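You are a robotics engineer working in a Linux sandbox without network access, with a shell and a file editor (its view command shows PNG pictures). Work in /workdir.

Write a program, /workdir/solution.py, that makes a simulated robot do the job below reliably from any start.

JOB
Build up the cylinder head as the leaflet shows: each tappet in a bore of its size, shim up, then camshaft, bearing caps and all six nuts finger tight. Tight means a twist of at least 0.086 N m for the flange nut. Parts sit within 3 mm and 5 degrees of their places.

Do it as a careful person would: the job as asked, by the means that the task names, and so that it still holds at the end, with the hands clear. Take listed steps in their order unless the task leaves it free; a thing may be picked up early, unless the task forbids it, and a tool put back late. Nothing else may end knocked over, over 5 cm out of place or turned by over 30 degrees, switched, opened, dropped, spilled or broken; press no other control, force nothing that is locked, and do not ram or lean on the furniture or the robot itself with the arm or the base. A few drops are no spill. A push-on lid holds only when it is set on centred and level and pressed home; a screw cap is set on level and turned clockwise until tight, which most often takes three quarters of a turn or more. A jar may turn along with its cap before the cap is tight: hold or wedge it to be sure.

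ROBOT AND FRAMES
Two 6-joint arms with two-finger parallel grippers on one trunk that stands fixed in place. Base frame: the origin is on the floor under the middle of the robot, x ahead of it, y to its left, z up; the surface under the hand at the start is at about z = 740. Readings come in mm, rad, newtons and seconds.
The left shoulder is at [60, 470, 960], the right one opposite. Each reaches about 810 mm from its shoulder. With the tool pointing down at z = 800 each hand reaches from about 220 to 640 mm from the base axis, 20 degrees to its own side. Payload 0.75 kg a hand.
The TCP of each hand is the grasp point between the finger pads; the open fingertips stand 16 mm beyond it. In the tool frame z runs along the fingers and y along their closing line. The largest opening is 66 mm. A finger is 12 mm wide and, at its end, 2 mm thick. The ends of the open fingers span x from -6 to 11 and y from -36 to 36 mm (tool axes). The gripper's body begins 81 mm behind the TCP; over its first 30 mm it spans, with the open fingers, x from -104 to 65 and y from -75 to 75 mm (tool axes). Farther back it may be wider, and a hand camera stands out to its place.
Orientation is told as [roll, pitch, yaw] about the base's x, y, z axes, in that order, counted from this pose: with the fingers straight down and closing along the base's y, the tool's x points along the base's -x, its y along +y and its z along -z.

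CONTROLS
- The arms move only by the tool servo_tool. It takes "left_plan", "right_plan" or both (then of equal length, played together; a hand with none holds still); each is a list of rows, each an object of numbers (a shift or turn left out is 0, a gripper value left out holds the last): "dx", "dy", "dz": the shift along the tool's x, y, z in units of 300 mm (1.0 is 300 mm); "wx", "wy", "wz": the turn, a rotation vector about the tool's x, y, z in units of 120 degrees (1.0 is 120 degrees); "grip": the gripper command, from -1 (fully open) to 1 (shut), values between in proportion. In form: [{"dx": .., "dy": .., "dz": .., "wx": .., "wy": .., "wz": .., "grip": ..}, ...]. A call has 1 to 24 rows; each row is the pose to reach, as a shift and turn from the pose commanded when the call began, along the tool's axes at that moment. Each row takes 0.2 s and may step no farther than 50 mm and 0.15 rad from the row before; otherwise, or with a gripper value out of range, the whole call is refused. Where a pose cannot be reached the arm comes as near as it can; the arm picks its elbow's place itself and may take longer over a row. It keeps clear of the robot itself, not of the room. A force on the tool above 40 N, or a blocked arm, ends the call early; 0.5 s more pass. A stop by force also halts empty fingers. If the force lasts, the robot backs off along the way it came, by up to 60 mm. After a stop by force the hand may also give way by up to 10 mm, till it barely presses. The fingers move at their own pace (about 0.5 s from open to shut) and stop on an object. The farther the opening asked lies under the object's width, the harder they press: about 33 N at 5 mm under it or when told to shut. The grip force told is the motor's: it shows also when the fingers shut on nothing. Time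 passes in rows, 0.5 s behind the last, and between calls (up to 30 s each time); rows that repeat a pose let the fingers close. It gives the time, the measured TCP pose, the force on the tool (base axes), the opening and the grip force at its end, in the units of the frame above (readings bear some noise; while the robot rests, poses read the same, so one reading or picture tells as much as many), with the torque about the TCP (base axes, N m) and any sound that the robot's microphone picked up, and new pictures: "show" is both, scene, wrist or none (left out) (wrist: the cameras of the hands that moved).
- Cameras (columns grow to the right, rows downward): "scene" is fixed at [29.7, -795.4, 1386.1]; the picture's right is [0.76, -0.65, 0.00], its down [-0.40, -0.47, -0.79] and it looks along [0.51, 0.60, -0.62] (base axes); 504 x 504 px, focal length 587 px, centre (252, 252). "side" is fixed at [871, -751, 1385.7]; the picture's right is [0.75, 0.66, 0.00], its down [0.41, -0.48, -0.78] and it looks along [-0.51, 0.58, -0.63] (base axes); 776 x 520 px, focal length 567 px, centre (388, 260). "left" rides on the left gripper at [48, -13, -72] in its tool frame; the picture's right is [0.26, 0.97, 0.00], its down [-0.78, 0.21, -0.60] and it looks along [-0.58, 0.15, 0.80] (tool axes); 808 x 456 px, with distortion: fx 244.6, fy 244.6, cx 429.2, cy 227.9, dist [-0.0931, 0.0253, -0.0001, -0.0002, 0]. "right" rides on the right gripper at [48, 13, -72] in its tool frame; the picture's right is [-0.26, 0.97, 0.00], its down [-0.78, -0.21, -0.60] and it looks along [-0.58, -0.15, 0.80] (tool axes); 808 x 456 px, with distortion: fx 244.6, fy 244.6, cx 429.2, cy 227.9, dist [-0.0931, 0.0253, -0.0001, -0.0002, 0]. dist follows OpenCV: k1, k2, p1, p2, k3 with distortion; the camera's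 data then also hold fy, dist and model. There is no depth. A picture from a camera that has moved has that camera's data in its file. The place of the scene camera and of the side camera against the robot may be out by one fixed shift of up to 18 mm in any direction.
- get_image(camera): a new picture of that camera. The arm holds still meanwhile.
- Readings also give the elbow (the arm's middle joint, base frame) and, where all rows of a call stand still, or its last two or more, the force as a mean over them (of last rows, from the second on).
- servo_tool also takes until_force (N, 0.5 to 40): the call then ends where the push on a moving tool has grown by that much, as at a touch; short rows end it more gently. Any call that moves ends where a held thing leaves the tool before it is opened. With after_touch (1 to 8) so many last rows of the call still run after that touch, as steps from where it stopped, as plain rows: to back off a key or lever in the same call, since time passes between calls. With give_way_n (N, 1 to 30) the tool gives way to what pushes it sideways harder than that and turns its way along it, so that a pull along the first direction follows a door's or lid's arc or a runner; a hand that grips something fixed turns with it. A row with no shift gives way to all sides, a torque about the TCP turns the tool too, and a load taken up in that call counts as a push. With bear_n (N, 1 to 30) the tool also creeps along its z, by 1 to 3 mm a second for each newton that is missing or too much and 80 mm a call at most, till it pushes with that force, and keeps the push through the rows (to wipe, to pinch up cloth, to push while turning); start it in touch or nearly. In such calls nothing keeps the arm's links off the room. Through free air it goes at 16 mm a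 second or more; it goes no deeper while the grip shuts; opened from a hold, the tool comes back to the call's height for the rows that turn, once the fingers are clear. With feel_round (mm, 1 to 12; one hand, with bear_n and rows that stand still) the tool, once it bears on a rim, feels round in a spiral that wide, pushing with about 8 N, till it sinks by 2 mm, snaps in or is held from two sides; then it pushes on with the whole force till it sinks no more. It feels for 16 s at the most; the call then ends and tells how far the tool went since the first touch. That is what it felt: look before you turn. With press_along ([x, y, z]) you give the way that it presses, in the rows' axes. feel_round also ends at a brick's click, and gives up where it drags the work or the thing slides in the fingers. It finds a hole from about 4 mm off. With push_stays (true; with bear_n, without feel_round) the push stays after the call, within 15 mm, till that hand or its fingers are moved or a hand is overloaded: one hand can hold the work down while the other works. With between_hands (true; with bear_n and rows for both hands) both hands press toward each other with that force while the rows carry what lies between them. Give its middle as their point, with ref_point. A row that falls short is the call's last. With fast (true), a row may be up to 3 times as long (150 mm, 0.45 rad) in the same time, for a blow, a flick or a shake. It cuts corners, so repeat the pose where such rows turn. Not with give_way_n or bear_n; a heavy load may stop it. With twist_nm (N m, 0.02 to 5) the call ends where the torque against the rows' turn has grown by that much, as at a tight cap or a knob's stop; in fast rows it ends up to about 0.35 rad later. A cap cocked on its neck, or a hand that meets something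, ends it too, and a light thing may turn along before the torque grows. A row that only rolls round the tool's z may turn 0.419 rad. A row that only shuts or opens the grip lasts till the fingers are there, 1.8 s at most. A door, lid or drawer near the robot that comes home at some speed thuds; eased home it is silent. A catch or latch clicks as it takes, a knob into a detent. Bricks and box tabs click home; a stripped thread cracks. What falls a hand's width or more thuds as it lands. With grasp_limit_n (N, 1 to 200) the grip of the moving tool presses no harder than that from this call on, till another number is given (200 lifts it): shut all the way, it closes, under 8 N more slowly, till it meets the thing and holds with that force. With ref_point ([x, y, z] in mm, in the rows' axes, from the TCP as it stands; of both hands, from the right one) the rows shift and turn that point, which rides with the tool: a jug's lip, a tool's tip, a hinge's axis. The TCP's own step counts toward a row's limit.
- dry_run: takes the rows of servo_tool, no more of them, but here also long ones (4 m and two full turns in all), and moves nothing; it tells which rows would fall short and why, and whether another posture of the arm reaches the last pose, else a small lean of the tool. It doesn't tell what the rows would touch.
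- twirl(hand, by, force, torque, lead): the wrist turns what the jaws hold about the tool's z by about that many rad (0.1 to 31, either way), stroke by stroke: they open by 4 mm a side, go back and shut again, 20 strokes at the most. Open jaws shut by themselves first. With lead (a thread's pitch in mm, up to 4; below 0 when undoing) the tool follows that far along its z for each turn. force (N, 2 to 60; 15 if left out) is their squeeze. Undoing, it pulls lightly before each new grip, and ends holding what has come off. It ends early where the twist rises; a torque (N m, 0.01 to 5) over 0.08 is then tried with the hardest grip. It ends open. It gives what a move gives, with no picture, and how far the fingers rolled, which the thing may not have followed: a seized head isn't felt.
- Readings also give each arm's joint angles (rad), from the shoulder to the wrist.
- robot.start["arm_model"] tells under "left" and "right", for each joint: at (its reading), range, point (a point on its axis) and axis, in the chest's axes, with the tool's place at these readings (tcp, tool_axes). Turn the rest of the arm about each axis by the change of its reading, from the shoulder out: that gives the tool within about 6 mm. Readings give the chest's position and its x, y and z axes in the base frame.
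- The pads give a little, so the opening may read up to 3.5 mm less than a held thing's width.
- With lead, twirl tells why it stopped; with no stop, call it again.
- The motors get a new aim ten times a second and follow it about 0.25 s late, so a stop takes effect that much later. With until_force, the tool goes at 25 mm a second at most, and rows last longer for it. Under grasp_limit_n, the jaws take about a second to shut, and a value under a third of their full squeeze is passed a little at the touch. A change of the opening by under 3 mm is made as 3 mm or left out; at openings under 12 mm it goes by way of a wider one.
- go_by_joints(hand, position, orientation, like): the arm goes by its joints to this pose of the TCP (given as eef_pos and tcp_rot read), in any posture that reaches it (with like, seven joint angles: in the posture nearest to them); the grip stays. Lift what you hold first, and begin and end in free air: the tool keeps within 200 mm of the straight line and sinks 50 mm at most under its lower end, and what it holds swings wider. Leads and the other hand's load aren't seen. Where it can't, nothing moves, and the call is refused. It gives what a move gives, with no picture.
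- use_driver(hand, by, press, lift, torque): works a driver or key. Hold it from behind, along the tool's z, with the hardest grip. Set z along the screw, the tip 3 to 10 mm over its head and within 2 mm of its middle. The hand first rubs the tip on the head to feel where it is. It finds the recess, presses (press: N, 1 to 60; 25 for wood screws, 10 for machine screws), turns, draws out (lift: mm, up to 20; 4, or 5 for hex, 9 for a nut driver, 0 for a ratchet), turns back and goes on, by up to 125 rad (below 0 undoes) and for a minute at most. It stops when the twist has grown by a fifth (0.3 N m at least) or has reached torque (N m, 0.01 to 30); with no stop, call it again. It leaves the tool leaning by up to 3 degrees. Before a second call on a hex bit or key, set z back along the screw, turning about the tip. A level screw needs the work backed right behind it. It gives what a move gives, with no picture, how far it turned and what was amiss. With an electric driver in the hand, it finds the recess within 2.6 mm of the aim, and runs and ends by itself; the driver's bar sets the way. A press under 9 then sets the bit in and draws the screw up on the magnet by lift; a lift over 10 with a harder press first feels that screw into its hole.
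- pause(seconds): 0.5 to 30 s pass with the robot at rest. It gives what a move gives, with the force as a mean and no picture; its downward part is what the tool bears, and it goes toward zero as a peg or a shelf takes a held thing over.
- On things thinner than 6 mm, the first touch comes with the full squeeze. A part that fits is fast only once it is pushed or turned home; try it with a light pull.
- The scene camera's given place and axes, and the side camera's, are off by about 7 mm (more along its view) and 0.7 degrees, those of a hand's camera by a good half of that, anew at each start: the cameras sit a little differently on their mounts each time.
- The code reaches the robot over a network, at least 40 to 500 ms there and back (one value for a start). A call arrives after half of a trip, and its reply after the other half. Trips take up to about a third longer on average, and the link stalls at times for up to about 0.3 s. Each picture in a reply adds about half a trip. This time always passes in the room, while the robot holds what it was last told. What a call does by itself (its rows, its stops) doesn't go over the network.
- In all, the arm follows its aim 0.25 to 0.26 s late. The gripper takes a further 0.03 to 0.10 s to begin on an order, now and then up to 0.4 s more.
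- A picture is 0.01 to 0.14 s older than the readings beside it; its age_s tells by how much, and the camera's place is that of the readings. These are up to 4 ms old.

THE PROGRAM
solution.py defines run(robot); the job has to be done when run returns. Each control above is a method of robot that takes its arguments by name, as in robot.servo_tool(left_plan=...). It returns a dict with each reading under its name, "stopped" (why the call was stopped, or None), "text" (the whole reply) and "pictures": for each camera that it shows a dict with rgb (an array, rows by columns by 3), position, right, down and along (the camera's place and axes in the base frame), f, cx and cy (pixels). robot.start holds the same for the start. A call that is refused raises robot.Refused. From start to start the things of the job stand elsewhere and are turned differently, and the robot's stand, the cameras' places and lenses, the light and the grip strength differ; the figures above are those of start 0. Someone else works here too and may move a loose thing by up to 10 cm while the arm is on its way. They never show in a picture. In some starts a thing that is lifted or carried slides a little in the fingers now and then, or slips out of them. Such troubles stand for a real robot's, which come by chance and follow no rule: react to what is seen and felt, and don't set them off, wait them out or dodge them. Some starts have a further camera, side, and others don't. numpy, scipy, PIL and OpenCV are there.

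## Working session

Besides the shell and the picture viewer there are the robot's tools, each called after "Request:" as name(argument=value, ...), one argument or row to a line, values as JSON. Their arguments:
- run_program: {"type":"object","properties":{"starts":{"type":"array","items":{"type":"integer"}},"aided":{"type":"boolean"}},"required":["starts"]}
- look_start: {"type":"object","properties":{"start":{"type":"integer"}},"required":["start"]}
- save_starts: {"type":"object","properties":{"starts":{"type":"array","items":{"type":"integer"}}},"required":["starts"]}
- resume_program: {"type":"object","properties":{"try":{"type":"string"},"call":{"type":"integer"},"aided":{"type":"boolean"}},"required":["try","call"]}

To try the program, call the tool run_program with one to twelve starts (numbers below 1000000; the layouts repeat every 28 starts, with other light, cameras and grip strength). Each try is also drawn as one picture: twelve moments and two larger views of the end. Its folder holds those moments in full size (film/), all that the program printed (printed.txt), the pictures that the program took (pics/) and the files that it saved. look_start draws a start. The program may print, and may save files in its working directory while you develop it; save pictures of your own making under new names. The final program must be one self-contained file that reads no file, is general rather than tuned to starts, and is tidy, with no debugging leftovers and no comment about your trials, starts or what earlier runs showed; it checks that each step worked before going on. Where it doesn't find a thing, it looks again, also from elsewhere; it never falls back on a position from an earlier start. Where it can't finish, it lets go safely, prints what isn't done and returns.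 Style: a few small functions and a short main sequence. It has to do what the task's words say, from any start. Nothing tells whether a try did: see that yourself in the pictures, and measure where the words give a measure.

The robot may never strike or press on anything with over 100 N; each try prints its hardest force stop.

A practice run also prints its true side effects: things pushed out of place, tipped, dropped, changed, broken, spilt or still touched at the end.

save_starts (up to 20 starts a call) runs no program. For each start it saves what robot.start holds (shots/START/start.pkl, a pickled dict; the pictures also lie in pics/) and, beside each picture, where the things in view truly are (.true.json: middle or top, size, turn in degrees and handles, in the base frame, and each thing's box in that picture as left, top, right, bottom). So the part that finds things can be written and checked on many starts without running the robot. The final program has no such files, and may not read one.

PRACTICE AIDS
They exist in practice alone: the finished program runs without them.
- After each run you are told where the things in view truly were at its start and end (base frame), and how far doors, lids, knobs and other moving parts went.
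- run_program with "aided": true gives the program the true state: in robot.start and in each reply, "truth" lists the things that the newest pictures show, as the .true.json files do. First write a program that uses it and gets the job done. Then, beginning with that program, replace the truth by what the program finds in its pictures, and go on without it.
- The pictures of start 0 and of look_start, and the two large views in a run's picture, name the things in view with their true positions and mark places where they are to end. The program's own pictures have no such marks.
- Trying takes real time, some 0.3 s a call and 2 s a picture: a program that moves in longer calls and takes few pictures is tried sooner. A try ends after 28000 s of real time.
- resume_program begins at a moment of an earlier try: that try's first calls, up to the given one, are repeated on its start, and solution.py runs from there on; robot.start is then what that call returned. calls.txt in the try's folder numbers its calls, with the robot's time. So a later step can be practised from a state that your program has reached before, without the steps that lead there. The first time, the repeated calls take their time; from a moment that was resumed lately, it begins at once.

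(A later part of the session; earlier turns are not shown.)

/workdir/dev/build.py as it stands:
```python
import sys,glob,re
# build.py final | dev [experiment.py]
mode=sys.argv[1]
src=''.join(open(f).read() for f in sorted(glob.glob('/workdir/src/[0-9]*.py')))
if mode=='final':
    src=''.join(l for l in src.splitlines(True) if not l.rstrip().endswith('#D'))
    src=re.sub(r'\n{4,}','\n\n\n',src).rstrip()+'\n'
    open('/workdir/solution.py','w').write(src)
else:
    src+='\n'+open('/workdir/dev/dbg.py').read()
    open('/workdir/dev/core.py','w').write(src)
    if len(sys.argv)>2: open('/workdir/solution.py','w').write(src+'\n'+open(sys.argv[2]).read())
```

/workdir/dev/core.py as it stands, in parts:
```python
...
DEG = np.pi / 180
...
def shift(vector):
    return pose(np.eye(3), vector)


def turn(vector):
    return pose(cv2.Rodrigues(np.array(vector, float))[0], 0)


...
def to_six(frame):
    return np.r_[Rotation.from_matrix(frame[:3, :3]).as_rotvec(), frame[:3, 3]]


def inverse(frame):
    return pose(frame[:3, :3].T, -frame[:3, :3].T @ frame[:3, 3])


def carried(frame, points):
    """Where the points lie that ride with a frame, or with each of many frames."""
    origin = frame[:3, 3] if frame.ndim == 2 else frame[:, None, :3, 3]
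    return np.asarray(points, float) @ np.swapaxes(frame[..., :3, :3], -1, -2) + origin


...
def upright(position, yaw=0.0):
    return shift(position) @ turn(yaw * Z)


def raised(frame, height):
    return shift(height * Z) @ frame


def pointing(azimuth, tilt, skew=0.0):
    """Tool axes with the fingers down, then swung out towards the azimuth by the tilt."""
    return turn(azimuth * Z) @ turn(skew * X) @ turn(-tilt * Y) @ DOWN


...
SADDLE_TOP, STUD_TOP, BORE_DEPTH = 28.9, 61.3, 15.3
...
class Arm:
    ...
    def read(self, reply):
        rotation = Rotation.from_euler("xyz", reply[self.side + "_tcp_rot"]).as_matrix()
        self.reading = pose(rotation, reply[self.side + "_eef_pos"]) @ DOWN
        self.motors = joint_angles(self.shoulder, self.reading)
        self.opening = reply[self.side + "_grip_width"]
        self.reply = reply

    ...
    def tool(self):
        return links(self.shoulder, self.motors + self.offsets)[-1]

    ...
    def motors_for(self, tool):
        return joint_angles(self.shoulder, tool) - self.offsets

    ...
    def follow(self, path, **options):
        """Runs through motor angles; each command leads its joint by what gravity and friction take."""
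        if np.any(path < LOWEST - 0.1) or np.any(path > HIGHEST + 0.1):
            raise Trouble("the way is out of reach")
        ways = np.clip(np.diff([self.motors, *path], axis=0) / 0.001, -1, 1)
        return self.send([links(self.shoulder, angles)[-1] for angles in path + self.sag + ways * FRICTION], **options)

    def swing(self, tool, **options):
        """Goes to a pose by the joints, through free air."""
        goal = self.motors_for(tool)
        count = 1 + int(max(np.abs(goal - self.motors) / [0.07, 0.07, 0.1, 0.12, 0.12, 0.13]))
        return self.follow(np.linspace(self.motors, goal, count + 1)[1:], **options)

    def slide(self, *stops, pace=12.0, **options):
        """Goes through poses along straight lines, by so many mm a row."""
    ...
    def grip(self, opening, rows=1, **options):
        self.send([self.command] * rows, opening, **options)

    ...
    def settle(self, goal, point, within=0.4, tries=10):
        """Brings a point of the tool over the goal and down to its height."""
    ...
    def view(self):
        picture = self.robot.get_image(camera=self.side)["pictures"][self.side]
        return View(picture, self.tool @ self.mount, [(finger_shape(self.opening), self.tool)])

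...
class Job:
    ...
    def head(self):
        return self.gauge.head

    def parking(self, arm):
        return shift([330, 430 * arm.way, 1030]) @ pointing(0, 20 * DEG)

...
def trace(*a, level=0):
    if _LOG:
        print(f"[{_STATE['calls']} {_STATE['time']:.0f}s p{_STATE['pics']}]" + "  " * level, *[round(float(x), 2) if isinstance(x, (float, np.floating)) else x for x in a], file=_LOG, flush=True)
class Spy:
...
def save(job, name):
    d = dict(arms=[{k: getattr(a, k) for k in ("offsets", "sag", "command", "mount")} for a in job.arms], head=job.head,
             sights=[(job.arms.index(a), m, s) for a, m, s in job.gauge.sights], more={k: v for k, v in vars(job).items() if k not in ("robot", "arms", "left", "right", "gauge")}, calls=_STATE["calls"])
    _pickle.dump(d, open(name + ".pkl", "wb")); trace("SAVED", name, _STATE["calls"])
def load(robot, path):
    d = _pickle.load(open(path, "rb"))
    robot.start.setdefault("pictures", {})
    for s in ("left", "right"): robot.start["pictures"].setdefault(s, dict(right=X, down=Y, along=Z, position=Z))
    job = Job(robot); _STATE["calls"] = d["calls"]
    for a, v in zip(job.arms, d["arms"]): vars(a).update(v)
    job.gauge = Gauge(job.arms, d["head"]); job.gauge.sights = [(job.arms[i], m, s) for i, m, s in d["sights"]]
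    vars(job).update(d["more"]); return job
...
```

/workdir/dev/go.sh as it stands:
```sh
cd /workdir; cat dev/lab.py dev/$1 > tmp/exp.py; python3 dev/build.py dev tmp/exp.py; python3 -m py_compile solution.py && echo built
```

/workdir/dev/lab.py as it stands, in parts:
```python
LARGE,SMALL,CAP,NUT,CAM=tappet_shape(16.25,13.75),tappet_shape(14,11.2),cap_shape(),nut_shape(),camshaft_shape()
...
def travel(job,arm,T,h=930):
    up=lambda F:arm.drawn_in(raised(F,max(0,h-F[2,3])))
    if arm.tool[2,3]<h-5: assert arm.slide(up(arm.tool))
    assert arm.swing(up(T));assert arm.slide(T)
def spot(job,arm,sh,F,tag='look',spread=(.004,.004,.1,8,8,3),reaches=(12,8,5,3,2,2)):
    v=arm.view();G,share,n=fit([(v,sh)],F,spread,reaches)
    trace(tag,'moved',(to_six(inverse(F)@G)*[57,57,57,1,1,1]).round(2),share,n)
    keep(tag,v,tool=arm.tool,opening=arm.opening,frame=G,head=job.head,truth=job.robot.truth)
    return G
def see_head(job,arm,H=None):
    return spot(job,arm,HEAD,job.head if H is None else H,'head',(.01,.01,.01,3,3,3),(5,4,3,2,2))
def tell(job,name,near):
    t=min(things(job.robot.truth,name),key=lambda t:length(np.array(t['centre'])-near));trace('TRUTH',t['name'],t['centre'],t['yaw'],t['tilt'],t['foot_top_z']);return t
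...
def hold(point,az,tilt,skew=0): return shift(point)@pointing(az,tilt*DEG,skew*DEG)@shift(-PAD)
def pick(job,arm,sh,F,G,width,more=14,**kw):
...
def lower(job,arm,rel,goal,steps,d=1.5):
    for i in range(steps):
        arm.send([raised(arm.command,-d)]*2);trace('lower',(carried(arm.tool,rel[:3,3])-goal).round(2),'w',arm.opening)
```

```bash
cd /workdir; cut -d']' -f2- runs/014_start24/trace.txt
```

```text
 [ 0.    0.18  2.01 -0.    0.41  0.01]
 same got [-1.2  1.4 -1.2] e [-4. -1. -1.  4. -5. -9.] M [0.07, 0.19, 0.0]
 same got [-1.2  1.4 -1.2] e [-4. -1. -1.  4. -5. -9.] M [-0.01, 0.19, -0.03]
 same got [-1.2  1.4 -1.2] e [-4. -1. -1.  4. -5. -9.] M [0.04, 0.14, -0.03]
 same got [-1.2  1.4 -1.2] e [-4. -1. -1.  4. -5. -9.] M [-0.02, 0.15, -0.07]
 grip got [-1.5  1.4 -1.7] e [-4. -1. -4.  4. -0. -9.] M [0.03, 0.06, -0.04]
 grip got [-1.5  1.4 -1.7] e [-4. -1. -4.  4. -0. -9.] M [0.01, 0.15, -0.02]
 grip got [-1.5  1.4 -1.7] e [-4. -1. -4.  4. -0. -9.] M [0.01, 0.13, -0.04]
 grip got [-1.5  1.4 -1.7] e [-4. -1. -4.  4. -0. -9.] M [-0.01, 0.1, -0.01]
 grip got [-1.5  1.4 -1.7] e [-4. -1. -4.  4. -0. -9.] M [0.02, 0.15, -0.01]
 dz got [-1.3  1.3 -1.6] e [ -4.  -1.  -4.   5.   0. -11.] M [0.01, 0.16, -0.04]
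 dz got [-1.5  1.3 -1.9] e [ -4.  -1.  -4.   5.   0. -11.] M [0.05, 0.2, -0.02]
 dz got [-1.7  1.3 -1.6] e [ -4.   0.  -5.   5.  -0. -11.] M [0.02, 0.16, 0.02]
 dz got [-1.7  1.5 -1.7] e [ -5.   0.  -6.   9.   1. -16.] M [0.05, 0.2, -0.06]
 dz got [-2.   1.5 -1.3] e [ -5.   2.  -6.   9.   0. -16.] M [0.01, 0.16, -0.01]
 dz got [-2.1  1.4 -1.6] e [-4.  1. -5.  4. -1. -9.] M [0.01, 0.16, -0.01]
 dz+eps got [-2.3  1.1 -3. ] e [-3. -2. -6.  1. -1. -5.] M [0.02, 0.16, -0.03]
 dz+eps got [-2.6  1.1 -2.7] e [-3. -1. -6.  1. -2. -5.] M [-0.04, 0.14, -0.02]
 dz+eps got [-2.9  1.1 -2.3] e [-3.  1. -7.  1. -3. -5.] M [0.0, 0.18, -0.02]
 dz+eps got [-2.8  1.2 -3. ] e [ -4.  -0.  -9.   8.   2. -13.] M [0.04, 0.13, -0.02]
 tiny got [-2.9  1.2 -3.2] e [ -4.  -1.  -8.   8.   0. -13.] M [0.01, 0.1, -0.02]
 tiny got [-2.9  1.2 -3.2] e [ -4.  -1.  -8.   8.   0. -12.] M [0.03, 0.12, -0.03]
 tiny got [-2.9  1.2 -3.2] e [ -4.  -1.  -8.   8.   0. -12.] M [0.02, 0.13, -0.01]
 tiny got [-2.9  1.2 -3.2] e [ -4.  -1.  -8.   8.   0. -12.] M [0.02, 0.09, -0.03]
 tiny got [-2.9  1.2 -3.2] e [ -4.  -1.  -8.   8.   0. -12.] M [0.02, 0.15, -0.03]
 tiny got [-2.9  1.2 -3.2] e [ -4.  -1.  -8.   8.   0. -12.] M [0.03, 0.11, -0.03]
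 updown got [-4.5  1.3 -4.6] e [ -4.  -0. -14.   9.   2. -13.] M [-0.01, 0.18, 0.01]
 updown got [-2.8  1.2 -8.4] e [ -4. -14.  -8.   8.   6. -12.] M [0.06, -0.13, -0.05]
 updown got [-4.6  1.2 -4.8] e [ -4.  -1. -13.   8.  -0. -12.] M [0.04, 0.15, -0.01]
 updown got [-2.7  1.2 -8.4] e [ -4. -13.  -9.   8.   9. -13.] M [0.05, -0.14, -0.02]
 updown got [-4.6  1.2 -4.8] e [ -4.  -1. -13.   8.  -0. -12.] M [0.03, 0.18, 0.01]
 updown got [-2.7  1.2 -8.4] e [ -4. -13.  -9.   8.   9. -13.] M [0.04, -0.14, -0.02]
 updown5 got [-4.6  1.2 -4.8] e [ -4.  -1. -13.   8.  -0. -12.] M [-0.03, 0.2, -0.02]
 updown5 got [-2.9  1.2 -8.5] e [ -4. -13.  -9.   8.   6. -12.] M [0.0, -0.1, 0.0]
 updown5 got [-4.5  1.2 -4.8] e [ -4.  -1. -13.   8.   1. -13.] M [0.01, 0.16, -0.02]
 updown5 got [-2.7  1.  -8.4] e [ -3. -13.  -9.   4.   9.  -6.] M [-0.04, -0.12, 0.01]
 updown5 got [-4.6  1.  -4.8] e [ -3.  -1. -13.   4.  -0.  -6.] M [-0.02, 0.14, -0.03]
 updown5 got [-2.7  1.  -8.4] e [ -3. -13.  -9.   4.   9.  -6.] M [0.02, -0.13, 0.02]
 roll got [-4.2  1.3 -8.9] e [ -3. -13.  -8.   3.  -3.   1.] M [0.03, 0.01, 0.02]
 same got [-4.2  1.3 -8.9] e [ -3. -13.  -9.  -1.  -2.   5.] M [0.0, -0.02, 0.0]
 same got [-4.2  1.3 -8.9] e [ -3. -13.  -9.  -1.  -2.   5.] M [-0.02, 0.0, 0.02]
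 roll got [-4.2  1.3 -8.9] e [ -1. -13.  -9.  -9.  -2.   7.] M [-0.07, -0.14, 0.07]
 same got [-4.2  1.3 -8.9] e [ -1. -13.  -9.  -9.  -2.   7.] M [-0.02, -0.12, -0.01]
 same got [-4.2  1.3 -8.9] e [ -1. -13.  -9.  -9.  -2.   7.] M [-0.05, -0.13, 0.05]
 roll got [-3.9  1.3 -8.7] e [ -2. -13.  -8.  -6.  -1.  13.] M [0.06, 0.16, 0.02]
 same got [-3.9  1.3 -8.7] e [ -1. -13.  -8. -10.  -1.  15.] M [0.01, 0.17, 0.03]
 same got [-3.9  1.3 -8.7] e [ -1. -13.  -8. -10.  -1.  15.] M [0.01, 0.2, -0.02]
 roll got [-4.4  0.4 -9.1] e [ -2. -13.  -9.   7.  -2. -15.] M [0.03, -0.13, -0.04]
 same got [-4.4  0.3 -9.1] e [ -2. -13.  -9.   6.  -2. -13.] M [0.09, -0.13, -0.02]
 same got [-4.4  0.3 -9.1] e [ -2. -13.  -9.   6.  -2. -13.] M [0.03, -0.14, -0.04]
 roll6 got [-4.4  1.3 -9.2] e [ -3. -13. -10.   0.  -1.   9.] M [-0.06, 0.08, -0.01]
 same got [-4.4  1.3 -9.2] e [ -3. -13. -10.   0.  -1.   9.] M [-0.06, 0.07, -0.02]
 roll6 got [-3.5  1.2 -8.5] e [ -1. -13.  -9.  -7.   2.   8.] M [-0.02, 0.09, 0.03]
 same got [-3.5  1.2 -8.5] e [ -1. -13.  -9.  -7.   2.   8.] M [-0.02, 0.12, 0.01]
 roll6 got [-4.2  1.2 -9.1] e [ -1. -13.  -8.  -9.  -2.  13.] M [-0.02, -0.14, 0.04]
 same got [-4.2  1.2 -9.1] e [ -1. -13.  -8.  -9.  -2.  13.] M [-0.03, -0.12, 0.02]
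 roll6 got [-4.3 -0.1 -9. ] e [ -1. -13.  -8.   8.  -4. -13.] M [0.04, 0.14, -0.02]
 same got [-4.3 -0.1 -9. ] e [ -1. -13.  -8.   8.  -4. -13.] M [0.05, 0.16, -0.04]
```

```bash
cd /workdir; cat > dev/x6.py <<'E'
def run(robot):
    robot=Spy(robot);job=load(robot,'/workdir/runs/013_start24/large.pkl');L,R=job.arms
    travel(job,L,job.parking(L))
    F=upright([284+3.3,-154,777],77*DEG)@shift(-20.2*X)
    G=hold([26.1,-2,-8],0,0)
    R.grip(66);travel(job,R,raised(F@G,110));F=spot(job,R,CAM,F,'far',spread=(1e-4,.01,.05,8,8,3))
    rel,rel0=pick(job,R,CAM,F,G,40,spread=(1e-4,.01,.05,8,8,3));tell(job,'camshaft',0*Z)
    save(job,'lifted')
    goal=job.head@shift(SADDLE_TOP*Z)
    travel(job,R,raised(goal@inverse(rel),65),950);H=see_head(job,R);tell(job,'camshaft',0*Z)
    C=spot(job,R,CAM,R.tool@rel,'held2',spread=(1e-4,.05,.02,3,3,3));rel=inverse(R.tool)@C;goal=H@shift(SADDLE_TOP*Z)
    R.slide(raised(goal@inverse(rel),50),pace=4);R.settle(goal[:3,3]+47*Z,rel[:3,3],.6);trace('off',to_six(inverse(goal)@R.tool@rel)*[57,57,57,1,1,1])
    save(job,'over')
    for i in range(13):
        lower(job,R,rel,goal[:3,3],1,4);trace('off',to_six(inverse(goal)@R.tool@rel)*[57,57,57,1,1,1])
        if i%4==0: R.view();tell(job,'camshaft',0*Z)
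    R.grip(52,3);see_head(job,R,H);tell(job,'camshaft',0*Z)
    R.slide(raised(R.tool,50),pace=5);H=see_head(job,R,H);tell(job,'camshaft',0*Z);spot(job,R,CAM,H@shift(SADDLE_TOP*Z),'seated',spread=(1e-4,.01,.02,3,3,3))
    save(job,'cam')
E
sh dev/go.sh x6.py
```

```text
built
```

Request:
resume_program(
  try="013_start24",
  call=131,
  aided=true,
)

```text
start 24: the program ran to its end; ended at 251 s after 50 calls; force stops 0; side effects: none; picture: runs/015_start24/film.png
truly, at the start (base frame, mm): large tappet middle [446.0, 215.0, 757.0], turned -78.0 degrees; small tappet middle [461.0, 146.0, 757.0], turned -78.0 degrees; large tappet middle [400.0, 133.0, 757.0], turned -78.0 degrees; small tappet middle [507.0, 227.0, 757.0], turned -78.0 degrees; large tappet middle [386.0, 202.0, 757.0], turned -78.0 degrees; small tappet middle [521.0, 159.0, 757.0], turned -78.0 degrees; camshaft middle [284.0, -154.0, 780.0], turned -103.0 degrees; bearing cap middle [513.0, -390.0, 754.0], turned -95.0 degrees; bearing cap middle [508.0, -447.0, 754.0], turned -95.0 degrees; bearing cap middle [503.0, -505.0, 754.0], turned -95.0 degrees; flange nut middle [434.0, -383.0, 750.0], turned -95.0 degrees; flange nut middle [388.0, -379.0, 750.0], turned -95.0 degrees; flange nut middle [429.0, -440.0, 750.0], turned -95.0 degrees; flange nut middle [383.0, -436.0, 750.0], turned -95.0 degrees; flange nut middle [424.0, -498.0, 750.0], turned -95.0 degrees; flange nut middle [378.0, -494.0, 750.0], turned -95.0 degrees
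truly, at the end (base frame, mm): large tappet middle [450.0, -42.0, 811.0], turned -119.0 degrees; small tappet middle [461.0, 146.0, 757.0], turned -78.0 degrees; large tappet middle [400.0, 133.0, 757.0], turned -78.0 degrees; small tappet middle [507.0, 227.0, 757.0], turned -78.0 degrees; large tappet middle [386.0, 202.0, 757.0], turned -78.0 degrees; small tappet middle [521.0, 159.0, 757.0], turned -78.0 degrees; camshaft middle [450.0, -141.0, 842.0], turned -90.0 degrees; bearing cap middle [513.0, -390.0, 754.0], turned -95.0 degrees; bearing cap middle [508.0, -447.0, 754.0], turned -95.0 degrees; bearing cap middle [503.0, -505.0, 754.0], turned -95.0 degrees; flange nut middle [434.0, -383.0, 750.0], turned -95.0 degrees; flange nut middle [388.0, -379.0, 750.0], turned -95.0 degrees; flange nut middle [399.0, -408.0, 750.0], turned -97.0 degrees; flange nut middle [383.0, -436.0, 750.0], turned -95.0 degrees; flange nut middle [424.0, -498.0, 750.0], turned -95.0 degrees; flange nut middle [378.0, -494.0, 750.0], turned -95.0 degrees
```

```bash
cd /workdir; cut -c1-150 runs/015_start24/trace.txt | grep -v "send left"| sed 's/^\[\([0-9]*\) [^]]*\]/\1/' | awk '!/send/ || /F/ && NR%3==0'
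```

```text
137     send right 4 at [ 291.2 -146.3  890.3] e [ 2. -1. -2. -3. -2.  7.] w 65.9 F [0.2, -0.5, 2.5] 
138 far moved [ 0.   -0.33  0.32  1.44  0.01  1.2 ] 0.58 101
140     send right 4 at [ 291.4 -145.6  932.9] e [ -2. -40. -14.   1.   3.  -3.] w 65.9 F [0.1, 0.1, -4.5] 
143 hover moved [ 0.    0.8  -0.09 -0.69 -0.02 -0.05] 0.47 75
145 near moved [-0.    0.1   0.03 -0.01  0.12  0.13] 0.43 66
146     send right 1 at [ 290.5 -144.5  802.9] e [ -1.  -2. -11.  -0.   2.  -0.] w 54.0 F [-3.2, -3.8, 1.5] 
147   settle [-0.26 -2.07 -3.66]
148     send right 2 at [ 291.6 -145.3  781. ] e [-3. -2. -2.  3.  2.  1.] w 54.0 F [0.8, 1.0, 3.1] 
148   settle [-0.45  0.34  0.99]
149 at moved [-0.   -0.03  0.08  0.15 -0.42 -0.14] 0.38 55
149 rel err [ 0.31  0.97 -0.2   0.33  0.25  1.37]
150 opening 37.4 30.0
151     send right 7 at [ 288.8 -147.1  812.3] e [  1. -67. -14.  -4.   1.   4.] w 37.4 F [0.7, 1.0, -14.9] 
152 held moved [-0.   -0.08 -1.2  -0.2  -1.82  1.79] 0.25 36
152 held err [ 0.3   0.89 -1.4   0.16 -1.58  3.16] w 37.4
152 TRUTH camshaft [286.0, -157.0, 812.0] -103.0 1 [780.0, 843.0]
152 SAVED lifted 152
154     send right 7 at [ 451.1 -132.6  938.2] e [ -1. -14. -37.  -2.  15.  -3.] w 37.4 F [-8.9, -8.4, -11.6] 
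156 head moved [ 0.05  0.13  0.01 -0.11  0.37  0.65] 0.35 130
156 TRUTH camshaft [451.0, -143.0, 891.0] -89.0 1 [861.0, 922.0]
157 held2 moved [ 0.   -1.75  1.37  0.23 -2.68 -1.66] 0.43 63
158   settle [1.34 0.9  0.19]
159   settle [ 0.17 -0.21  2.52]
159 off [-0.09 -0.04 -0.26  0.11  0.21 44.48]
159 SAVED over 159
160 lower [ 0.73  0.92 42.41] w 37.4
160 off [-0.27 -0.21 -0.26  0.82 -0.69 42.42]
161 TRUTH camshaft [451.0, -140.0, 884.0] -90.0 2 [852.0, 916.0]
162     send right 2 at [ 451.5 -129.7  881.2] e [  0. -23.  -2.  -5.  -3.  -2.] w 37.4 F [0.9, 1.0, -6.1] 
162 lower [ 0.82  1.21 38.61] w 37.4
162 off [-0.27 -0.22 -0.25  1.13 -0.79 38.62]
163     send right 2 at [ 451.4 -129.9  877. ] e [  0. -23.  -3.  -5.  -3.  -0.] w 37.4 F [-0.4, 0.0, -6.6] 
163 lower [ 0.77  1.01 34.41] w 37.4
163 off [-0.27 -0.21 -0.13  0.94 -0.74 34.42]
164     send right 2 at [ 450.7 -130.2  872.8] e [  0. -21.  -8.  -5.  -0.  -1.] w 37.4 F [0.8, 0.2, -5.9] 
164 lower [ 0.06  0.71 30.22] w 37.4
164 off [-0.26 -0.22 -0.13  0.64 -0.03 30.22]
165     send right 2 at [ 451.2 -130.   869. ] e [  0. -23.  -3.  -5.  -3.  -0.] w 37.4 F [1.0, -0.4, -5.7] 
165 lower [ 0.55  0.91 26.42] w 37.4
165 off [-0.26 -0.22 -0.13  0.85 -0.53 26.42]
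166 TRUTH camshaft [451.0, -140.0, 868.0] -90.0 2 [836.0, 900.0]
167 lower [ 0.44  0.6  21.92] w 37.4
167 off [-0.26 -0.22 -0.12  0.55 -0.42 21.92]
168 lower [-0.26  0.2  18.42] w 37.4
168 off [-0.26 -0.22 -0.12  0.16  0.28 18.42]
169 lower [-0.27  0.19 14.42] w 37.4
169 off [-0.26 -0.22 -0.11  0.16  0.29 14.42]
170 lower [ 0.02  0.39 10.82] w 37.4
170 off [-0.26 -0.22 -0.11  0.37 -0.01 10.82]
171 TRUTH camshaft [450.0, -141.0, 853.0] -90.0 2 [821.0, 885.0]
172 lower [-0.35  0.18  6.12] w 37.4
172 off [-0.26 -0.22 -0.22  0.17  0.36  6.12]
173 lower [-0.66  0.08  2.62] w 37.4
173 off [-0.26 -0.23 -0.22  0.07  0.66  2.62]
174 lower [-0.35 -0.21  0.47] w 37.4
174 off [-0.32 -0.33  0.02 -0.21  0.35  0.47]
175 lower [-0.04  0.21 -0.22] w 36.7
175 off [-0.66 -0.39  0.03  0.21  0.04 -0.22]
176 TRUTH camshaft [450.0, -141.0, 842.0] -90.0 5 [811.0, 874.0]
177     send right 3 at [ 450.2 -130.9  841.7] e [  0. -11.  -9.  -4.  -3.   2.] w 51.8 F [-4.4, -2.7, -0.1] 
178 head moved [ 0.05 -0.06  0.07 -0.63  0.05 -0.74] 0.46 162
178 TRUTH camshaft [450.0, -141.0, 842.0] -90.0 6 [811.0, 874.0]
179     send right 10 at [ 450.7 -130.4  890.3] e [ -0. -49. -15.   1.   6.  -3.] w 51.8 F [1.4, 0.3, -3.8] 
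180 head moved [ 0.08  0.02  0.11 -0.3   0.05 -1.16] 0.56 196
180 TRUTH camshaft [450.0, -141.0, 842.0] -90.0 6 [811.0, 874.0]
181 seated moved [-0.    0.59 -0.14  0.56  0.35  0.7 ] 0.48 78
181 SAVED cam 181
```

```bash
cd /workdir; cat > dev/x7.py <<'E'
def run(robot):
    robot=Spy(robot);job=load(robot,'/workdir/runs/015_start24/cam.pkl');L,R=job.arms
    for at,u,off in (([513,-390],-92,0),([508,-447],0,1.5)):
        F=upright([at[0]+3,at[1],742.5],-95*DEG);G=hold([0,0,16],90*DEG,0)
        rel,rel0=pick(job,R,CAP,F,G,16)
        goal=lambda H:H@shift([u,off,SADDLE_TOP])@turn(np.pi*Z)
        travel(job,R,raised(goal(job.head)@inverse(rel),50),950);H=see_head(job,R)
        R.slide(raised(goal(H)@inverse(rel),40),pace=4);H=see_head(job,R,H);p=goal(H)[:3,3];R.settle(p+36*Z,rel[:3,3],.5);trace('off',to_six(inverse(goal(H))@R.tool@rel)*[57,57,57,1,1,1])
        lower(job,R,rel,p,5,2);lower(job,R,rel,p,6,5);R.view();tell(job,'cap',p)
        R.grip(24,3);R.slide(raised(R.tool,30),pace=5);H=see_head(job,R,H);tell(job,'cap',p)
    save(job,'caps')
    F=upright([434+3,-383,742.5],-95*DEG);G=hold([0,0,7.5],90*DEG,0)
    rel,rel0=pick(job,R,NUT,F,G,13)
    goal=lambda H:H@shift([-92,23,STUD_TOP])@turn(np.pi*Z)
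    travel(job,R,raised(goal(job.head)@inverse(rel),20),950);H=see_head(job,R)
    R.slide(raised(goal(H)@inverse(rel),8),pace=4);H=see_head(job,R,H);p=goal(H)[:3,3];R.settle(p+4*Z,rel[:3,3],.5);trace('off',to_six(inverse(goal(H))@R.tool@rel)*[57,57,57,1,1,1],'rel',to_six(rel))
    job.rel,job.p=rel,p;save(job,'nutover')
    lower(job,R,rel,p,8,2);R.view();tell(job,'nut',p);save(job,'nuton')
    r=robot.twirl(hand='right',by=12.,lead=1.25,torque=.12);trace(r['text']);R.read(r);R.view();tell(job,'nut',p)
E
sh dev/go.sh x7.py; cat > dev/tr.sh <<'E'
cut -c1-${3:-170} /workdir/runs/$1*/trace.txt | sed 's/^\[\([0-9]*\) [^]]*\]/\1/' | grep -Ev "${2:-send|settle}"
E
```

```text
built
```

Request:
resume_program(
  try="015_start24",
  call=181,
  aided=true,
)

```text
start 24: the program ran to its end; ended at 496 s after 111 calls; force stops 0; side effects: none; picture: runs/016_start24/film.png
truly, at the start (base frame, mm): large tappet middle [446.0, 215.0, 757.0], turned -78.0 degrees; small tappet middle [461.0, 146.0, 757.0], turned -78.0 degrees; large tappet middle [400.0, 133.0, 757.0], turned -78.0 degrees; small tappet middle [507.0, 227.0, 757.0], turned -78.0 degrees; large tappet middle [386.0, 202.0, 757.0], turned -78.0 degrees; small tappet middle [521.0, 159.0, 757.0], turned -78.0 degrees; camshaft middle [284.0, -154.0, 780.0], turned -103.0 degrees; bearing cap middle [513.0, -390.0, 754.0], turned -95.0 degrees; bearing cap middle [508.0, -447.0, 754.0], turned -95.0 degrees; bearing cap middle [503.0, -505.0, 754.0], turned -95.0 degrees; flange nut middle [434.0, -383.0, 750.0], turned -95.0 degrees; flange nut middle [388.0, -379.0, 750.0], turned -95.0 degrees; flange nut middle [429.0, -440.0, 750.0], turned -95.0 degrees; flange nut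 middle [383.0, -436.0, 750.0], turned -95.0 degrees; flange nut middle [424.0, -498.0, 750.0], turned -95.0 degrees; flange nut middle [378.0, -494.0, 750.0], turned -95.0 degrees
truly, at the end (base frame, mm): large tappet middle [450.0, -42.0, 811.0], turned -119.0 degrees; small tappet middle [461.0, 146.0, 757.0], turned -78.0 degrees; large tappet middle [400.0, 133.0, 757.0], turned -78.0 degrees; small tappet middle [507.0, 227.0, 757.0], turned -78.0 degrees; large tappet middle [386.0, 202.0, 757.0], turned -78.0 degrees; small tappet middle [521.0, 159.0, 757.0], turned -78.0 degrees; camshaft middle [450.0, -141.0, 842.0], turned -90.0 degrees; bearing cap middle [450.0, -253.0, 853.0], turned -90.0 degrees; bearing cap middle [450.0, -160.0, 853.0], turned -90.0 degrees; bearing cap middle [503.0, -505.0, 754.0], turned -95.0 degrees; flange nut middle [427.0, -252.0, 873.0], turned -85.0 degrees; flange nut middle [388.0, -379.0, 750.0], turned -95.0 degrees; flange nut middle [399.0, -407.0, 750.0], turned -97.0 degrees; flange nut middle [383.0, -436.0, 750.0], turned -95.0 degrees; flange nut middle [424.0, -498.0, 750.0], turned -95.0 degrees; flange nut middle [378.0, -494.0, 750.0], turned -95.0 degrees
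```

```bash
cd /workdir; sh dev/tr.sh 016 "send|settle" 400
```

```text
186 hover moved [-0.   -0.   -0.3  -0.92 -0.27 -0.68] 1.0 88
188 near moved [ 0.03  0.02  0.13  0.41  0.01 -0.24] 0.98 86
193 at moved [ 0.11  0.04  0.05  0.07 -0.   -0.33] 0.89 78
193 rel err [ 0.11  0.12  0.    0.23 -0.59  0.05]
194 opening 15.5 29.5
196 held moved [ 0.56  0.99 -0.07 -0.42  0.31 -0.38] 0.82 72
196 held err [ 0.67  1.11 -0.06 -0.19 -0.28 -0.34] w 15.5
200 head moved [ 0.04 -0.1   0.02 -0.06  0.1   0.72] 0.42 202
202 head moved [ 0.05 -0.17 -0.   -0.08 -0.06 -0.06] 0.43 199
205 off [-0.47 -0.35  0.04 -0.06  0.35 34.22]
206 lower [ 0.2   0.2  33.92] w 15.5
207 lower [ 0.5   1.1  32.72] w 15.5
208 lower [ 0.99  1.61 30.81] w 15.5
209 lower [ 1.57  1.72 30.81] w 15.5
210 lower [ 1.77  1.63 30.61] w 15.5
211 lower [ 1.81  1.49 30.01] w 15.5
212 lower [ 2.02  1.68 29.51] w 15.5
213 lower [ 3.14  1.88 27.02] w 15.5
214 lower [ 5.14  2.15 21.92] w 15.1
215 lower [ 5.58  0.9  17.02] w 14.4
216 lower [ 5.86  0.84 16.82] w 14.4
217 TRUTH bearing cap [451.0, -251.0, 883.0] -90.0 0 [873.0, 893.0]
220 head moved [-0.12  0.12 -0.06  0.14 -0.05 -0.68] 0.48 225
220 TRUTH bearing cap [450.0, -253.0, 853.0] -90.0 0 [842.0, 863.0]
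225 hover moved [ 0.    0.   -0.23 -0.18 -0.11 -0.51] 1.0 88
227 near moved [ 0.02  0.01  0.01  0.09 -0.18 -0.38] 0.99 87
231 at moved [ 0.09  0.04  0.04  0.37  0.21 -0.08] 0.91 80
231 rel err [-0.58  0.05 -0.02  0.6  -0.26  0.19]
232 opening 15.5 29.8
234 held moved [ 0.29  0.96 -0.01 -0.73  0.71  0.54] 0.84 74
234 held err [-0.29  1.02 -0.04 -0.13  0.45  0.72] w 15.5
238 head moved [ 0.02  0.1   0.07 -0.31  0.17  0.49] 0.44 254
240 head moved [ 0.03 -0.1  -0.11  0.07  0.37 -0.73] 0.42 238
243 off [-0.42 -0.48 -0.33 -0.05 -0.1  34.13]
244 lower [-0.13 -0.2  32.32] w 15.5
245 lower [ 0.42  0.15 31.72] w 15.5
246 lower [ 1.55  1.19 31.23] w 15.5
247 lower [ 2.21  1.09 30.53] w 15.5
248 lower [ 3.    0.48 27.43] w 15.5
249 lower [ 2.82  0.62 23.13] w 15.5
250 lower [ 2.7   0.52 18.04] w 15.5
251 lower [ 2.69  0.26 13.14] w 15.5
252 lower [2.83 0.31 8.14] w 15.5
253 lower [2.81 0.41 3.04] w 15.5
254 lower [3.11 0.41 1.84] w 15.1
255 TRUTH bearing cap [451.0, -159.0, 855.0] -90.0 1 [844.0, 865.0]
258 head moved [-0.03 -0.01  0.09 -0.17 -0.13 -0.1 ] 0.46 251
258 TRUTH bearing cap [450.0, -160.0, 853.0] -90.0 0 [843.0, 863.0]
258 SAVED caps 258
263 hover moved [ 0.    0.   -0.18 -0.54 -0.28 -0.04] 1.0 60
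265 near moved [ 0.    0.01 -0.03  0.15  0.29  0.03] 1.0 60
271 at moved [ 0.    0.   -0.22  0.21 -0.05 -0.27] 1.0 60
271 rel err [ 0.   -0.03 -0.2   0.02  0.49  0.33]
272 opening 12.2 29.9
274 held moved [ 0.95 -0.53  0.66  0.13  0.28  0.32] 0.78 47
274 held err [ 0.95 -0.56  0.46  0.15  0.77  0.65] w 12.2
278 head moved [-0.03 -0.08 -0.02  0.16 -0.31  0.94] 0.51 260
280 head moved [-0.03 -0.01  0.04 -0.28  0.41 -0.53] 0.48 220
281 off [-0.15 -0.27 -0.01  0.05  0.05  3.34] rel [-2.2   2.22 -0.01  2.23 -0.15 18.85]
281 SAVED nutover 281
282 lower [-0.14 -0.09  1.93] w 12.2
283 lower [0.73 0.16 1.04] w 12.2
284 lower [ 1.27  0.58 -0.06] w 12.2
285 lower [ 1.37  0.47 -0.06] w 12.2
286 lower [ 1.57  0.34 -0.26] w 12.2
287 lower [ 1.6   0.24 -0.46] w 12.2
288 lower [ 1.3   0.24 -0.96] w 12.2
289 lower [ 0.92  0.02 -4.46] w 12.2
290 TRUTH flange nut [427.0, -252.0, 876.0] -90.0 0 [870.0, 882.0]
290 SAVED nuton 290
291 time: 495.7
left_eef_pos: [324.6, 430.4, 1031.4]
left_tcp_rot: [-0.042, -0.339, 0.092]
left_wrist_force: [0.0, 0.7, -0.7]
left_mean force: [-0.77, 0.26, -1.63]
left_moment: [0.02, -0.13, -0.03]
left_grip_width: 38.9
left_finger_force: 0.1
left_joint angles: [0.187, -0.518, 0.0, 2.19, -0.056, 1.133, 0.288]
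left_elbow: [-34.7, 488.0, 1250.1]
right_eef_pos: [430.6, -254.8, 881.9]
right_tcp_rot: [-0.01, 0.057, -0.385]
right_wrist_force: [1.2, 0.7, 1.5]
right_mean force: [1.6, 0.91, 2.15]
right_moment: [-0.04, 0.12, -0.02]
right_grip_width: 65.9
right_finger_force: 0.1
right_joint angles: [0.508, 0.389, 0.0, 1.644, 0.042, 1.154, 0.874]
right_elbow: [207.9, -388.0, 1214.9]
chest position: [-0.1, -0.1, 960.1]
chest axes: [[1.0, 0.0, 0.0], [0.0, 1.0, 0.0], [0.0, 0.0, 1.0]]
fingers rolled: 11.781
strokes: 6
292 TRUTH flange nut [427.0, -252.0, 873.0] -85.0 0 [867.0, 879.0]
```

```bash
cd /workdir; tail -3 runs/016_start24/calls.txt; cat >> dev/lab.py <<'E'
def nuthold(az,tilt,low=3.2):
    G=pointing(az,tilt*DEG)@shift([-3,0,-13]);return raised(G,low-carried(G,[7.8,0,16.8])[2])
def arc(arm,p,a0,a1,tilt,**kw):
    n=int(abs(a1-a0)/.13)+1
    return arm.follow(arm.motors_for(np.array([shift(p)@nuthold(a,tilt) for a in np.linspace(a0,a1,n+1)[1:]])),**kw)
def azimuth(T): return np.arctan2(-T[0,1],T[1,1])
E
cat > dev/x8.py <<'E'
def run(robot):
    robot=Spy(robot);job=load(robot,'/workdir/runs/016_start24/nuton.pkl');L,R=job.arms
    R.grip(26);R.slide(raised(R.tool,25),pace=5);R.view();t=tell(job,'nut',job.p)
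    tilt=45;p=job.p-4.6*Z;a1=0*DEG;a0=60*DEG
    R.swing(raised(shift(p)@nuthold(a0,tilt),25));R.slide(shift(p)@nuthold(a0,tilt),pace=4)
    def tellme(tag,a):
        trace(tag,'off',(R.tool@inverse(nuthold(a,tilt)))[:3,3]-p,'az',np.degrees(azimuth(R.tool)-a),'w',R.opening,'e',(R.lag*1000).round(),'M',R.reply['right_moment'],'F',R.reply['right_wrist_force'])
    for i in range(42):
        if i<3 or i>28: tellme('back',a0)
        R.grip(0)
        if i>28: tellme('shut',a0)
        arc(R,p,a0,a1,tilt);tellme('turned %d'%i,a1)
        R.grip(24)
        if i%5==0 or i>28: R.view();tell(job,'nut',p)
        p[2]=max(p[2]-1.25/6,job.p[2]-12.4)
        arc(R,p,a1,a0,tilt)
        if i in(20,28): save(job,'s%d'%i)
E
sh dev/go.sh x8.py
```

```text
290 379.2 s get_image
291 495.7 s twirl
292 495.8 s get_image
built
```

Request:
resume_program(
  try="016_start24",
  call=290,
  aided=true,
)

```text
start 24: the program crashed; ended at 397 s after 8 calls; force stops 6, the hardest at 66 N; side effects: none; picture: runs/017_start24/film.png
truly, at the start (base frame, mm): large tappet middle [446.0, 215.0, 757.0], turned -78.0 degrees; small tappet middle [461.0, 146.0, 757.0], turned -78.0 degrees; large tappet middle [400.0, 133.0, 757.0], turned -78.0 degrees; small tappet middle [507.0, 227.0, 757.0], turned -78.0 degrees; large tappet middle [386.0, 202.0, 757.0], turned -78.0 degrees; small tappet middle [521.0, 159.0, 757.0], turned -78.0 degrees; camshaft middle [284.0, -154.0, 780.0], turned -103.0 degrees; bearing cap middle [513.0, -390.0, 754.0], turned -95.0 degrees; bearing cap middle [508.0, -447.0, 754.0], turned -95.0 degrees; bearing cap middle [503.0, -505.0, 754.0], turned -95.0 degrees; flange nut middle [434.0, -383.0, 750.0], turned -95.0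 degrees; flange nut middle [388.0, -379.0, 750.0], turned -95.0 degrees; flange nut middle [429.0, -440.0, 750.0], turned -95.0 degrees; flange nut middle [383.0, -436.0, 750.0], turned -95.0 degrees; flange nut middle [424.0, -498.0, 750.0], turned -95.0 degrees; flange nut middle [378.0, -494.0, 750.0], turned -95.0 degrees
truly, at the end (base frame, mm): large tappet middle [450.0, -42.0, 811.0], turned -119.0 degrees; small tappet middle [461.0, 146.0, 757.0], turned -78.0 degrees; large tappet middle [400.0, 133.0, 757.0], turned -78.0 degrees; small tappet middle [507.0, 227.0, 757.0], turned -78.0 degrees; large tappet middle [386.0, 202.0, 757.0], turned -78.0 degrees; small tappet middle [521.0, 159.0, 757.0], turned -78.0 degrees; camshaft middle [450.0, -141.0, 842.0], turned -90.0 degrees; bearing cap middle [450.0, -253.0, 853.0], turned -90.0 degrees; bearing cap middle [507.0, -474.0, 752.0], turned 100.0 degrees; bearing cap middle [503.0, -505.0, 754.0], turned -95.0 degrees; flange nut middle [434.0, -383.0, 750.0], turned -95.0 degrees; flange nut middle [388.0, -379.0, 750.0], turned -95.0 degrees; flange nut middle [399.0, -408.0, 750.0], turned -97.0 degrees; flange nut middle [383.0, -436.0, 750.0], turned -95.0 degrees; flange nut middle [424.0, -498.0, 750.0], turned -95.0 degrees; flange nut middle [378.0, -494.0, 750.0], turned -95.0 degrees
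Traceback (most recent call last):
  File "solution.py", line 815, in run
    arc(R,p,a0,a1,tilt);tellme('turned %d'%i,a1)
    ~~~^^^^^^^^^^^^^^^^
  File "solution.py", line 802, in arc
    return arm.follow(arm.motors_for(np.array([shift(p)@nuthold(a,tilt) for a in np.linspace(a0,a1,n+1)[1:]])),**kw)
           ~~~~~~~~~~^^^^^^^^^^^^^^^^^^^^^^^^^^^^^^^^^^^^^^^^^^^^^^^^^^^^^^^^^^^^^^^^^^^^^^^^^^^^^^^^^^^^^^^^^^^^^^^
  File "solution.py", line 539, in follow
    raise Trouble("the way is out of reach")
<run_path>.Trouble: the way is out of reach
```

```bash
cd /workdir; sh dev/tr.sh 017 "send|settle" 400 | tr -s ' '
```

```text
292 !! reach ['right hand out of reach, approached as far as the arm can']
293 TRUTH flange nut [434.0, -383.0, 750.0] -95.0 0 [744.0, 756.0]
294 !! reach ['right hand out of reach, approached as far as the arm can']
295 !! reach ['right hand out of reach, approached as far as the arm can']
297 back off [-42.04 56.26 19.94] az -11.73 w 25.9 e [ -311. 75. 105. 883. 89. -1309.] M [-0.05, 0.11, 0.09] F [5.3, 3.7, -1.3]
```

```bash
cd /workdir; ls runs/017_start24 runs/017_start24/pics | head -40; diff <(head -292 runs/016_start24/calls.txt) <(head -292 runs/017_start24/calls.txt) | grep '^>' | awk 'NR<6 || NF>5' | head -20 | cut -c1-200; sed -n '180,183p;230,236p' runs/016_start24/calls.txt; sed -n '180,183p;230,236p' runs/017_start24/calls.txt; cat runs/017_start24/printed.txt | head
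```

```text
runs/017_start24:
calls.txt
film
film.png
pics
printed.txt
solution.py
trace.txt

runs/017_start24/pics:
335_right.json
335_right.png
338_right.json
338_right.png
> 235 316.6 s servo_tool
> 236 319.1 s servo_tool
> 237 320.4 s servo_tool
> 238 320.5 s get_image
> 239 321.7 s servo_tool
180 250.6 s get_image
181 250.8 s get_image
182 252.0 s servo_tool
183 253.4 s servo_tool
230 310.4 s servo_tool
231 310.6 s get_image
232 312.1 s servo_tool
233 314.2 s servo_tool
234 314.4 s get_image
235 317.5 s servo_tool
236 320.0 s servo_tool
180 250.6 s get_image
181 250.8 s get_image
182 252.0 s servo_tool
183 253.4 s servo_tool
230 310.4 s servo_tool
231 310.6 s get_image
232 312.1 s servo_tool
233 314.2 s servo_tool
234 314.4 s get_image
235 316.6 s servo_tool
236 319.1 s servo_tool
Traceback (most recent call last):
  File "solution.py", line 815, in run
    arc(R,p,a0,a1,tilt);tellme('turned %d'%i,a1)
    ~~~^^^^^^^^^^^^^^^^
  File "solution.py", line 802, in arc
    return arm.follow(arm.motors_for(np.array([shift(p)@nuthold(a,tilt) for a in np.linspace(a0,a1,n+1)[1:]])),**kw)
```

```bash
cd /workdir; sed -i "s/    R.grip(26);R.slide/    assert length(R.reading[:3,3]-R.command[:3,3])<25\n    R.grip(26);R.slide/" dev/x8.py; sh dev/go.sh x8.py
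```

```text
built
```

Request:
resume_program(
  try="016_start24",
  call=289,
  aided=true,
)

```text
start 24: the program crashed; ended at 391 s after 6 calls; force stops 0; side effects: ch nut0 is still touched; picture: runs/018_start24/film.png
truly, at the start (base frame, mm): large tappet middle [446.0, 215.0, 757.0], turned -78.0 degrees; small tappet middle [461.0, 146.0, 757.0], turned -78.0 degrees; large tappet middle [400.0, 133.0, 757.0], turned -78.0 degrees; small tappet middle [507.0, 227.0, 757.0], turned -78.0 degrees; large tappet middle [386.0, 202.0, 757.0], turned -78.0 degrees; small tappet middle [521.0, 159.0, 757.0], turned -78.0 degrees; camshaft middle [284.0, -154.0, 780.0], turned -103.0 degrees; bearing cap middle [513.0, -390.0, 754.0], turned -95.0 degrees; bearing cap middle [508.0, -447.0, 754.0], turned -95.0 degrees; bearing cap middle [503.0, -505.0, 754.0], turned -95.0 degrees; flange nut middle [434.0, -383.0, 750.0], turned -95.0 degrees; flange nut middle [388.0, -379.0, 750.0], turned -95.0 degrees; flange nut middle [429.0, -440.0, 750.0], turned -95.0 degrees; flange nut middle [383.0, -436.0, 750.0], turned -95.0 degrees; flange nut middle [424.0, -498.0, 750.0], turned -95.0 degrees; flange nut middle [378.0, -494.0, 750.0], turned -95.0 degrees
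truly, at the end (base frame, mm): large tappet middle [450.0, -42.0, 811.0], turned -119.0 degrees; small tappet middle [461.0, 146.0, 757.0], turned -78.0 degrees; large tappet middle [400.0, 133.0, 757.0], turned -78.0 degrees; small tappet middle [507.0, 227.0, 757.0], turned -78.0 degrees; large tappet middle [386.0, 202.0, 757.0], turned -78.0 degrees; small tappet middle [521.0, 159.0, 757.0], turned -78.0 degrees; camshaft middle [450.0, -141.0, 842.0], turned -90.0 degrees; bearing cap middle [450.0, -253.0, 853.0], turned -90.0 degrees; bearing cap middle [450.0, -160.0, 853.0], turned -90.0 degrees; bearing cap middle [503.0, -505.0, 754.0], turned -95.0 degrees; flange nut middle [427.0, -252.0, 876.0], turned -90.0 degrees; flange nut middle [388.0, -379.0, 750.0], turned -95.0 degrees; flange nut middle [399.0, -407.0, 750.0], turned -97.0 degrees; flange nut middle [383.0, -436.0, 750.0], turned -95.0 degrees; flange nut middle [424.0, -498.0, 750.0], turned -95.0 degrees; flange nut middle [378.0, -494.0, 750.0], turned -95.0 degrees
Traceback (most recent call last):
  File "solution.py", line 816, in run
    arc(R,p,a0,a1,tilt);tellme('turned %d'%i,a1)
    ~~~^^^^^^^^^^^^^^^^
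  File "solution.py", line 802, in arc
    return arm.follow(arm.motors_for(np.array([shift(p)@nuthold(a,tilt) for a in np.linspace(a0,a1,n+1)[1:]])),**kw)
           ~~~~~~~~~~^^^^^^^^^^^^^^^^^^^^^^^^^^^^^^^^^^^^^^^^^^^^^^^^^^^^^^^^^^^^^^^^^^^^^^^^^^^^^^^^^^^^^^^^^^^^^^^
  File "solution.py", line 539, in follow
    raise Trouble("the way is out of reach")
<run_path>.Trouble: the way is out of reach
```

```bash
cd /workdir; sh dev/tr.sh 018 "send|settle" 400 | tr -s ' '
```

```text
293 TRUTH flange nut [427.0, -252.0, 876.0] -91.0 0 [870.0, 882.0]
295 back off [-0.26 -0.74 0.19] az 0.1 w 26.3 e [ 1. -1. 1. 7. -8. -2.] M [0.05, 0.04, 0.15] F [1.1, 0.6, 2.9]
```

```bash
cd /workdir; sed -i "s/a1=0\*DEG;a0=60\*DEG/a1=-60*DEG;a0=0*DEG/" dev/x8.py; sh dev/go.sh x8.py
```

```text
built
```

Request:
resume_program(
  try="016_start24",
  call=289,
  aided=true,
)

```text
start 24: the program ran to its end; ended at 725 s after 192 calls; force stops 0; side effects: none; picture: runs/019_start24/film.png
truly, at the start (base frame, mm): large tappet middle [446.0, 215.0, 757.0], turned -78.0 degrees; small tappet middle [461.0, 146.0, 757.0], turned -78.0 degrees; large tappet middle [400.0, 133.0, 757.0], turned -78.0 degrees; small tappet middle [507.0, 227.0, 757.0], turned -78.0 degrees; large tappet middle [386.0, 202.0, 757.0], turned -78.0 degrees; small tappet middle [521.0, 159.0, 757.0], turned -78.0 degrees; camshaft middle [284.0, -154.0, 780.0], turned -103.0 degrees; bearing cap middle [513.0, -390.0, 754.0], turned -95.0 degrees; bearing cap middle [508.0, -447.0, 754.0], turned -95.0 degrees; bearing cap middle [503.0, -505.0, 754.0], turned -95.0 degrees; flange nut middle [434.0, -383.0, 750.0], turned -95.0 degrees; flange nut middle [388.0, -379.0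, 750.0], turned -95.0 degrees; flange nut middle [429.0, -440.0, 750.0], turned -95.0 degrees; flange nut middle [383.0, -436.0, 750.0], turned -95.0 degrees; flange nut middle [424.0, -498.0, 750.0], turned -95.0 degrees; flange nut middle [378.0, -494.0, 750.0], turned -95.0 degrees
truly, at the end (base frame, mm): large tappet middle [450.0, -42.0, 811.0], turned -119.0 degrees; small tappet middle [461.0, 146.0, 757.0], turned -78.0 degrees; large tappet middle [400.0, 133.0, 757.0], turned -78.0 degrees; small tappet middle [507.0, 227.0, 757.0], turned -78.0 degrees; large tappet middle [386.0, 202.0, 757.0], turned -78.0 degrees; small tappet middle [521.0, 159.0, 757.0], turned -78.0 degrees; camshaft middle [450.0, -141.0, 842.0], turned -90.0 degrees; bearing cap middle [450.0, -252.0, 852.0], turned -90.0 degrees; bearing cap middle [450.0, -160.0, 853.0], turned -90.0 degrees; bearing cap middle [503.0, -505.0, 754.0], turned -95.0 degrees; flange nut middle [427.0, -252.0, 868.0], turned -96.0 degrees; flange nut middle [388.0, -379.0, 750.0], turned -95.0 degrees; flange nut middle [399.0, -407.0, 750.0], turned -97.0 degrees; flange nut middle [383.0, -436.0, 750.0], turned -95.0 degrees; flange nut middle [424.0, -498.0, 750.0], turned -95.0 degrees; flange nut middle [378.0, -494.0, 750.0], turned -95.0 degrees
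```

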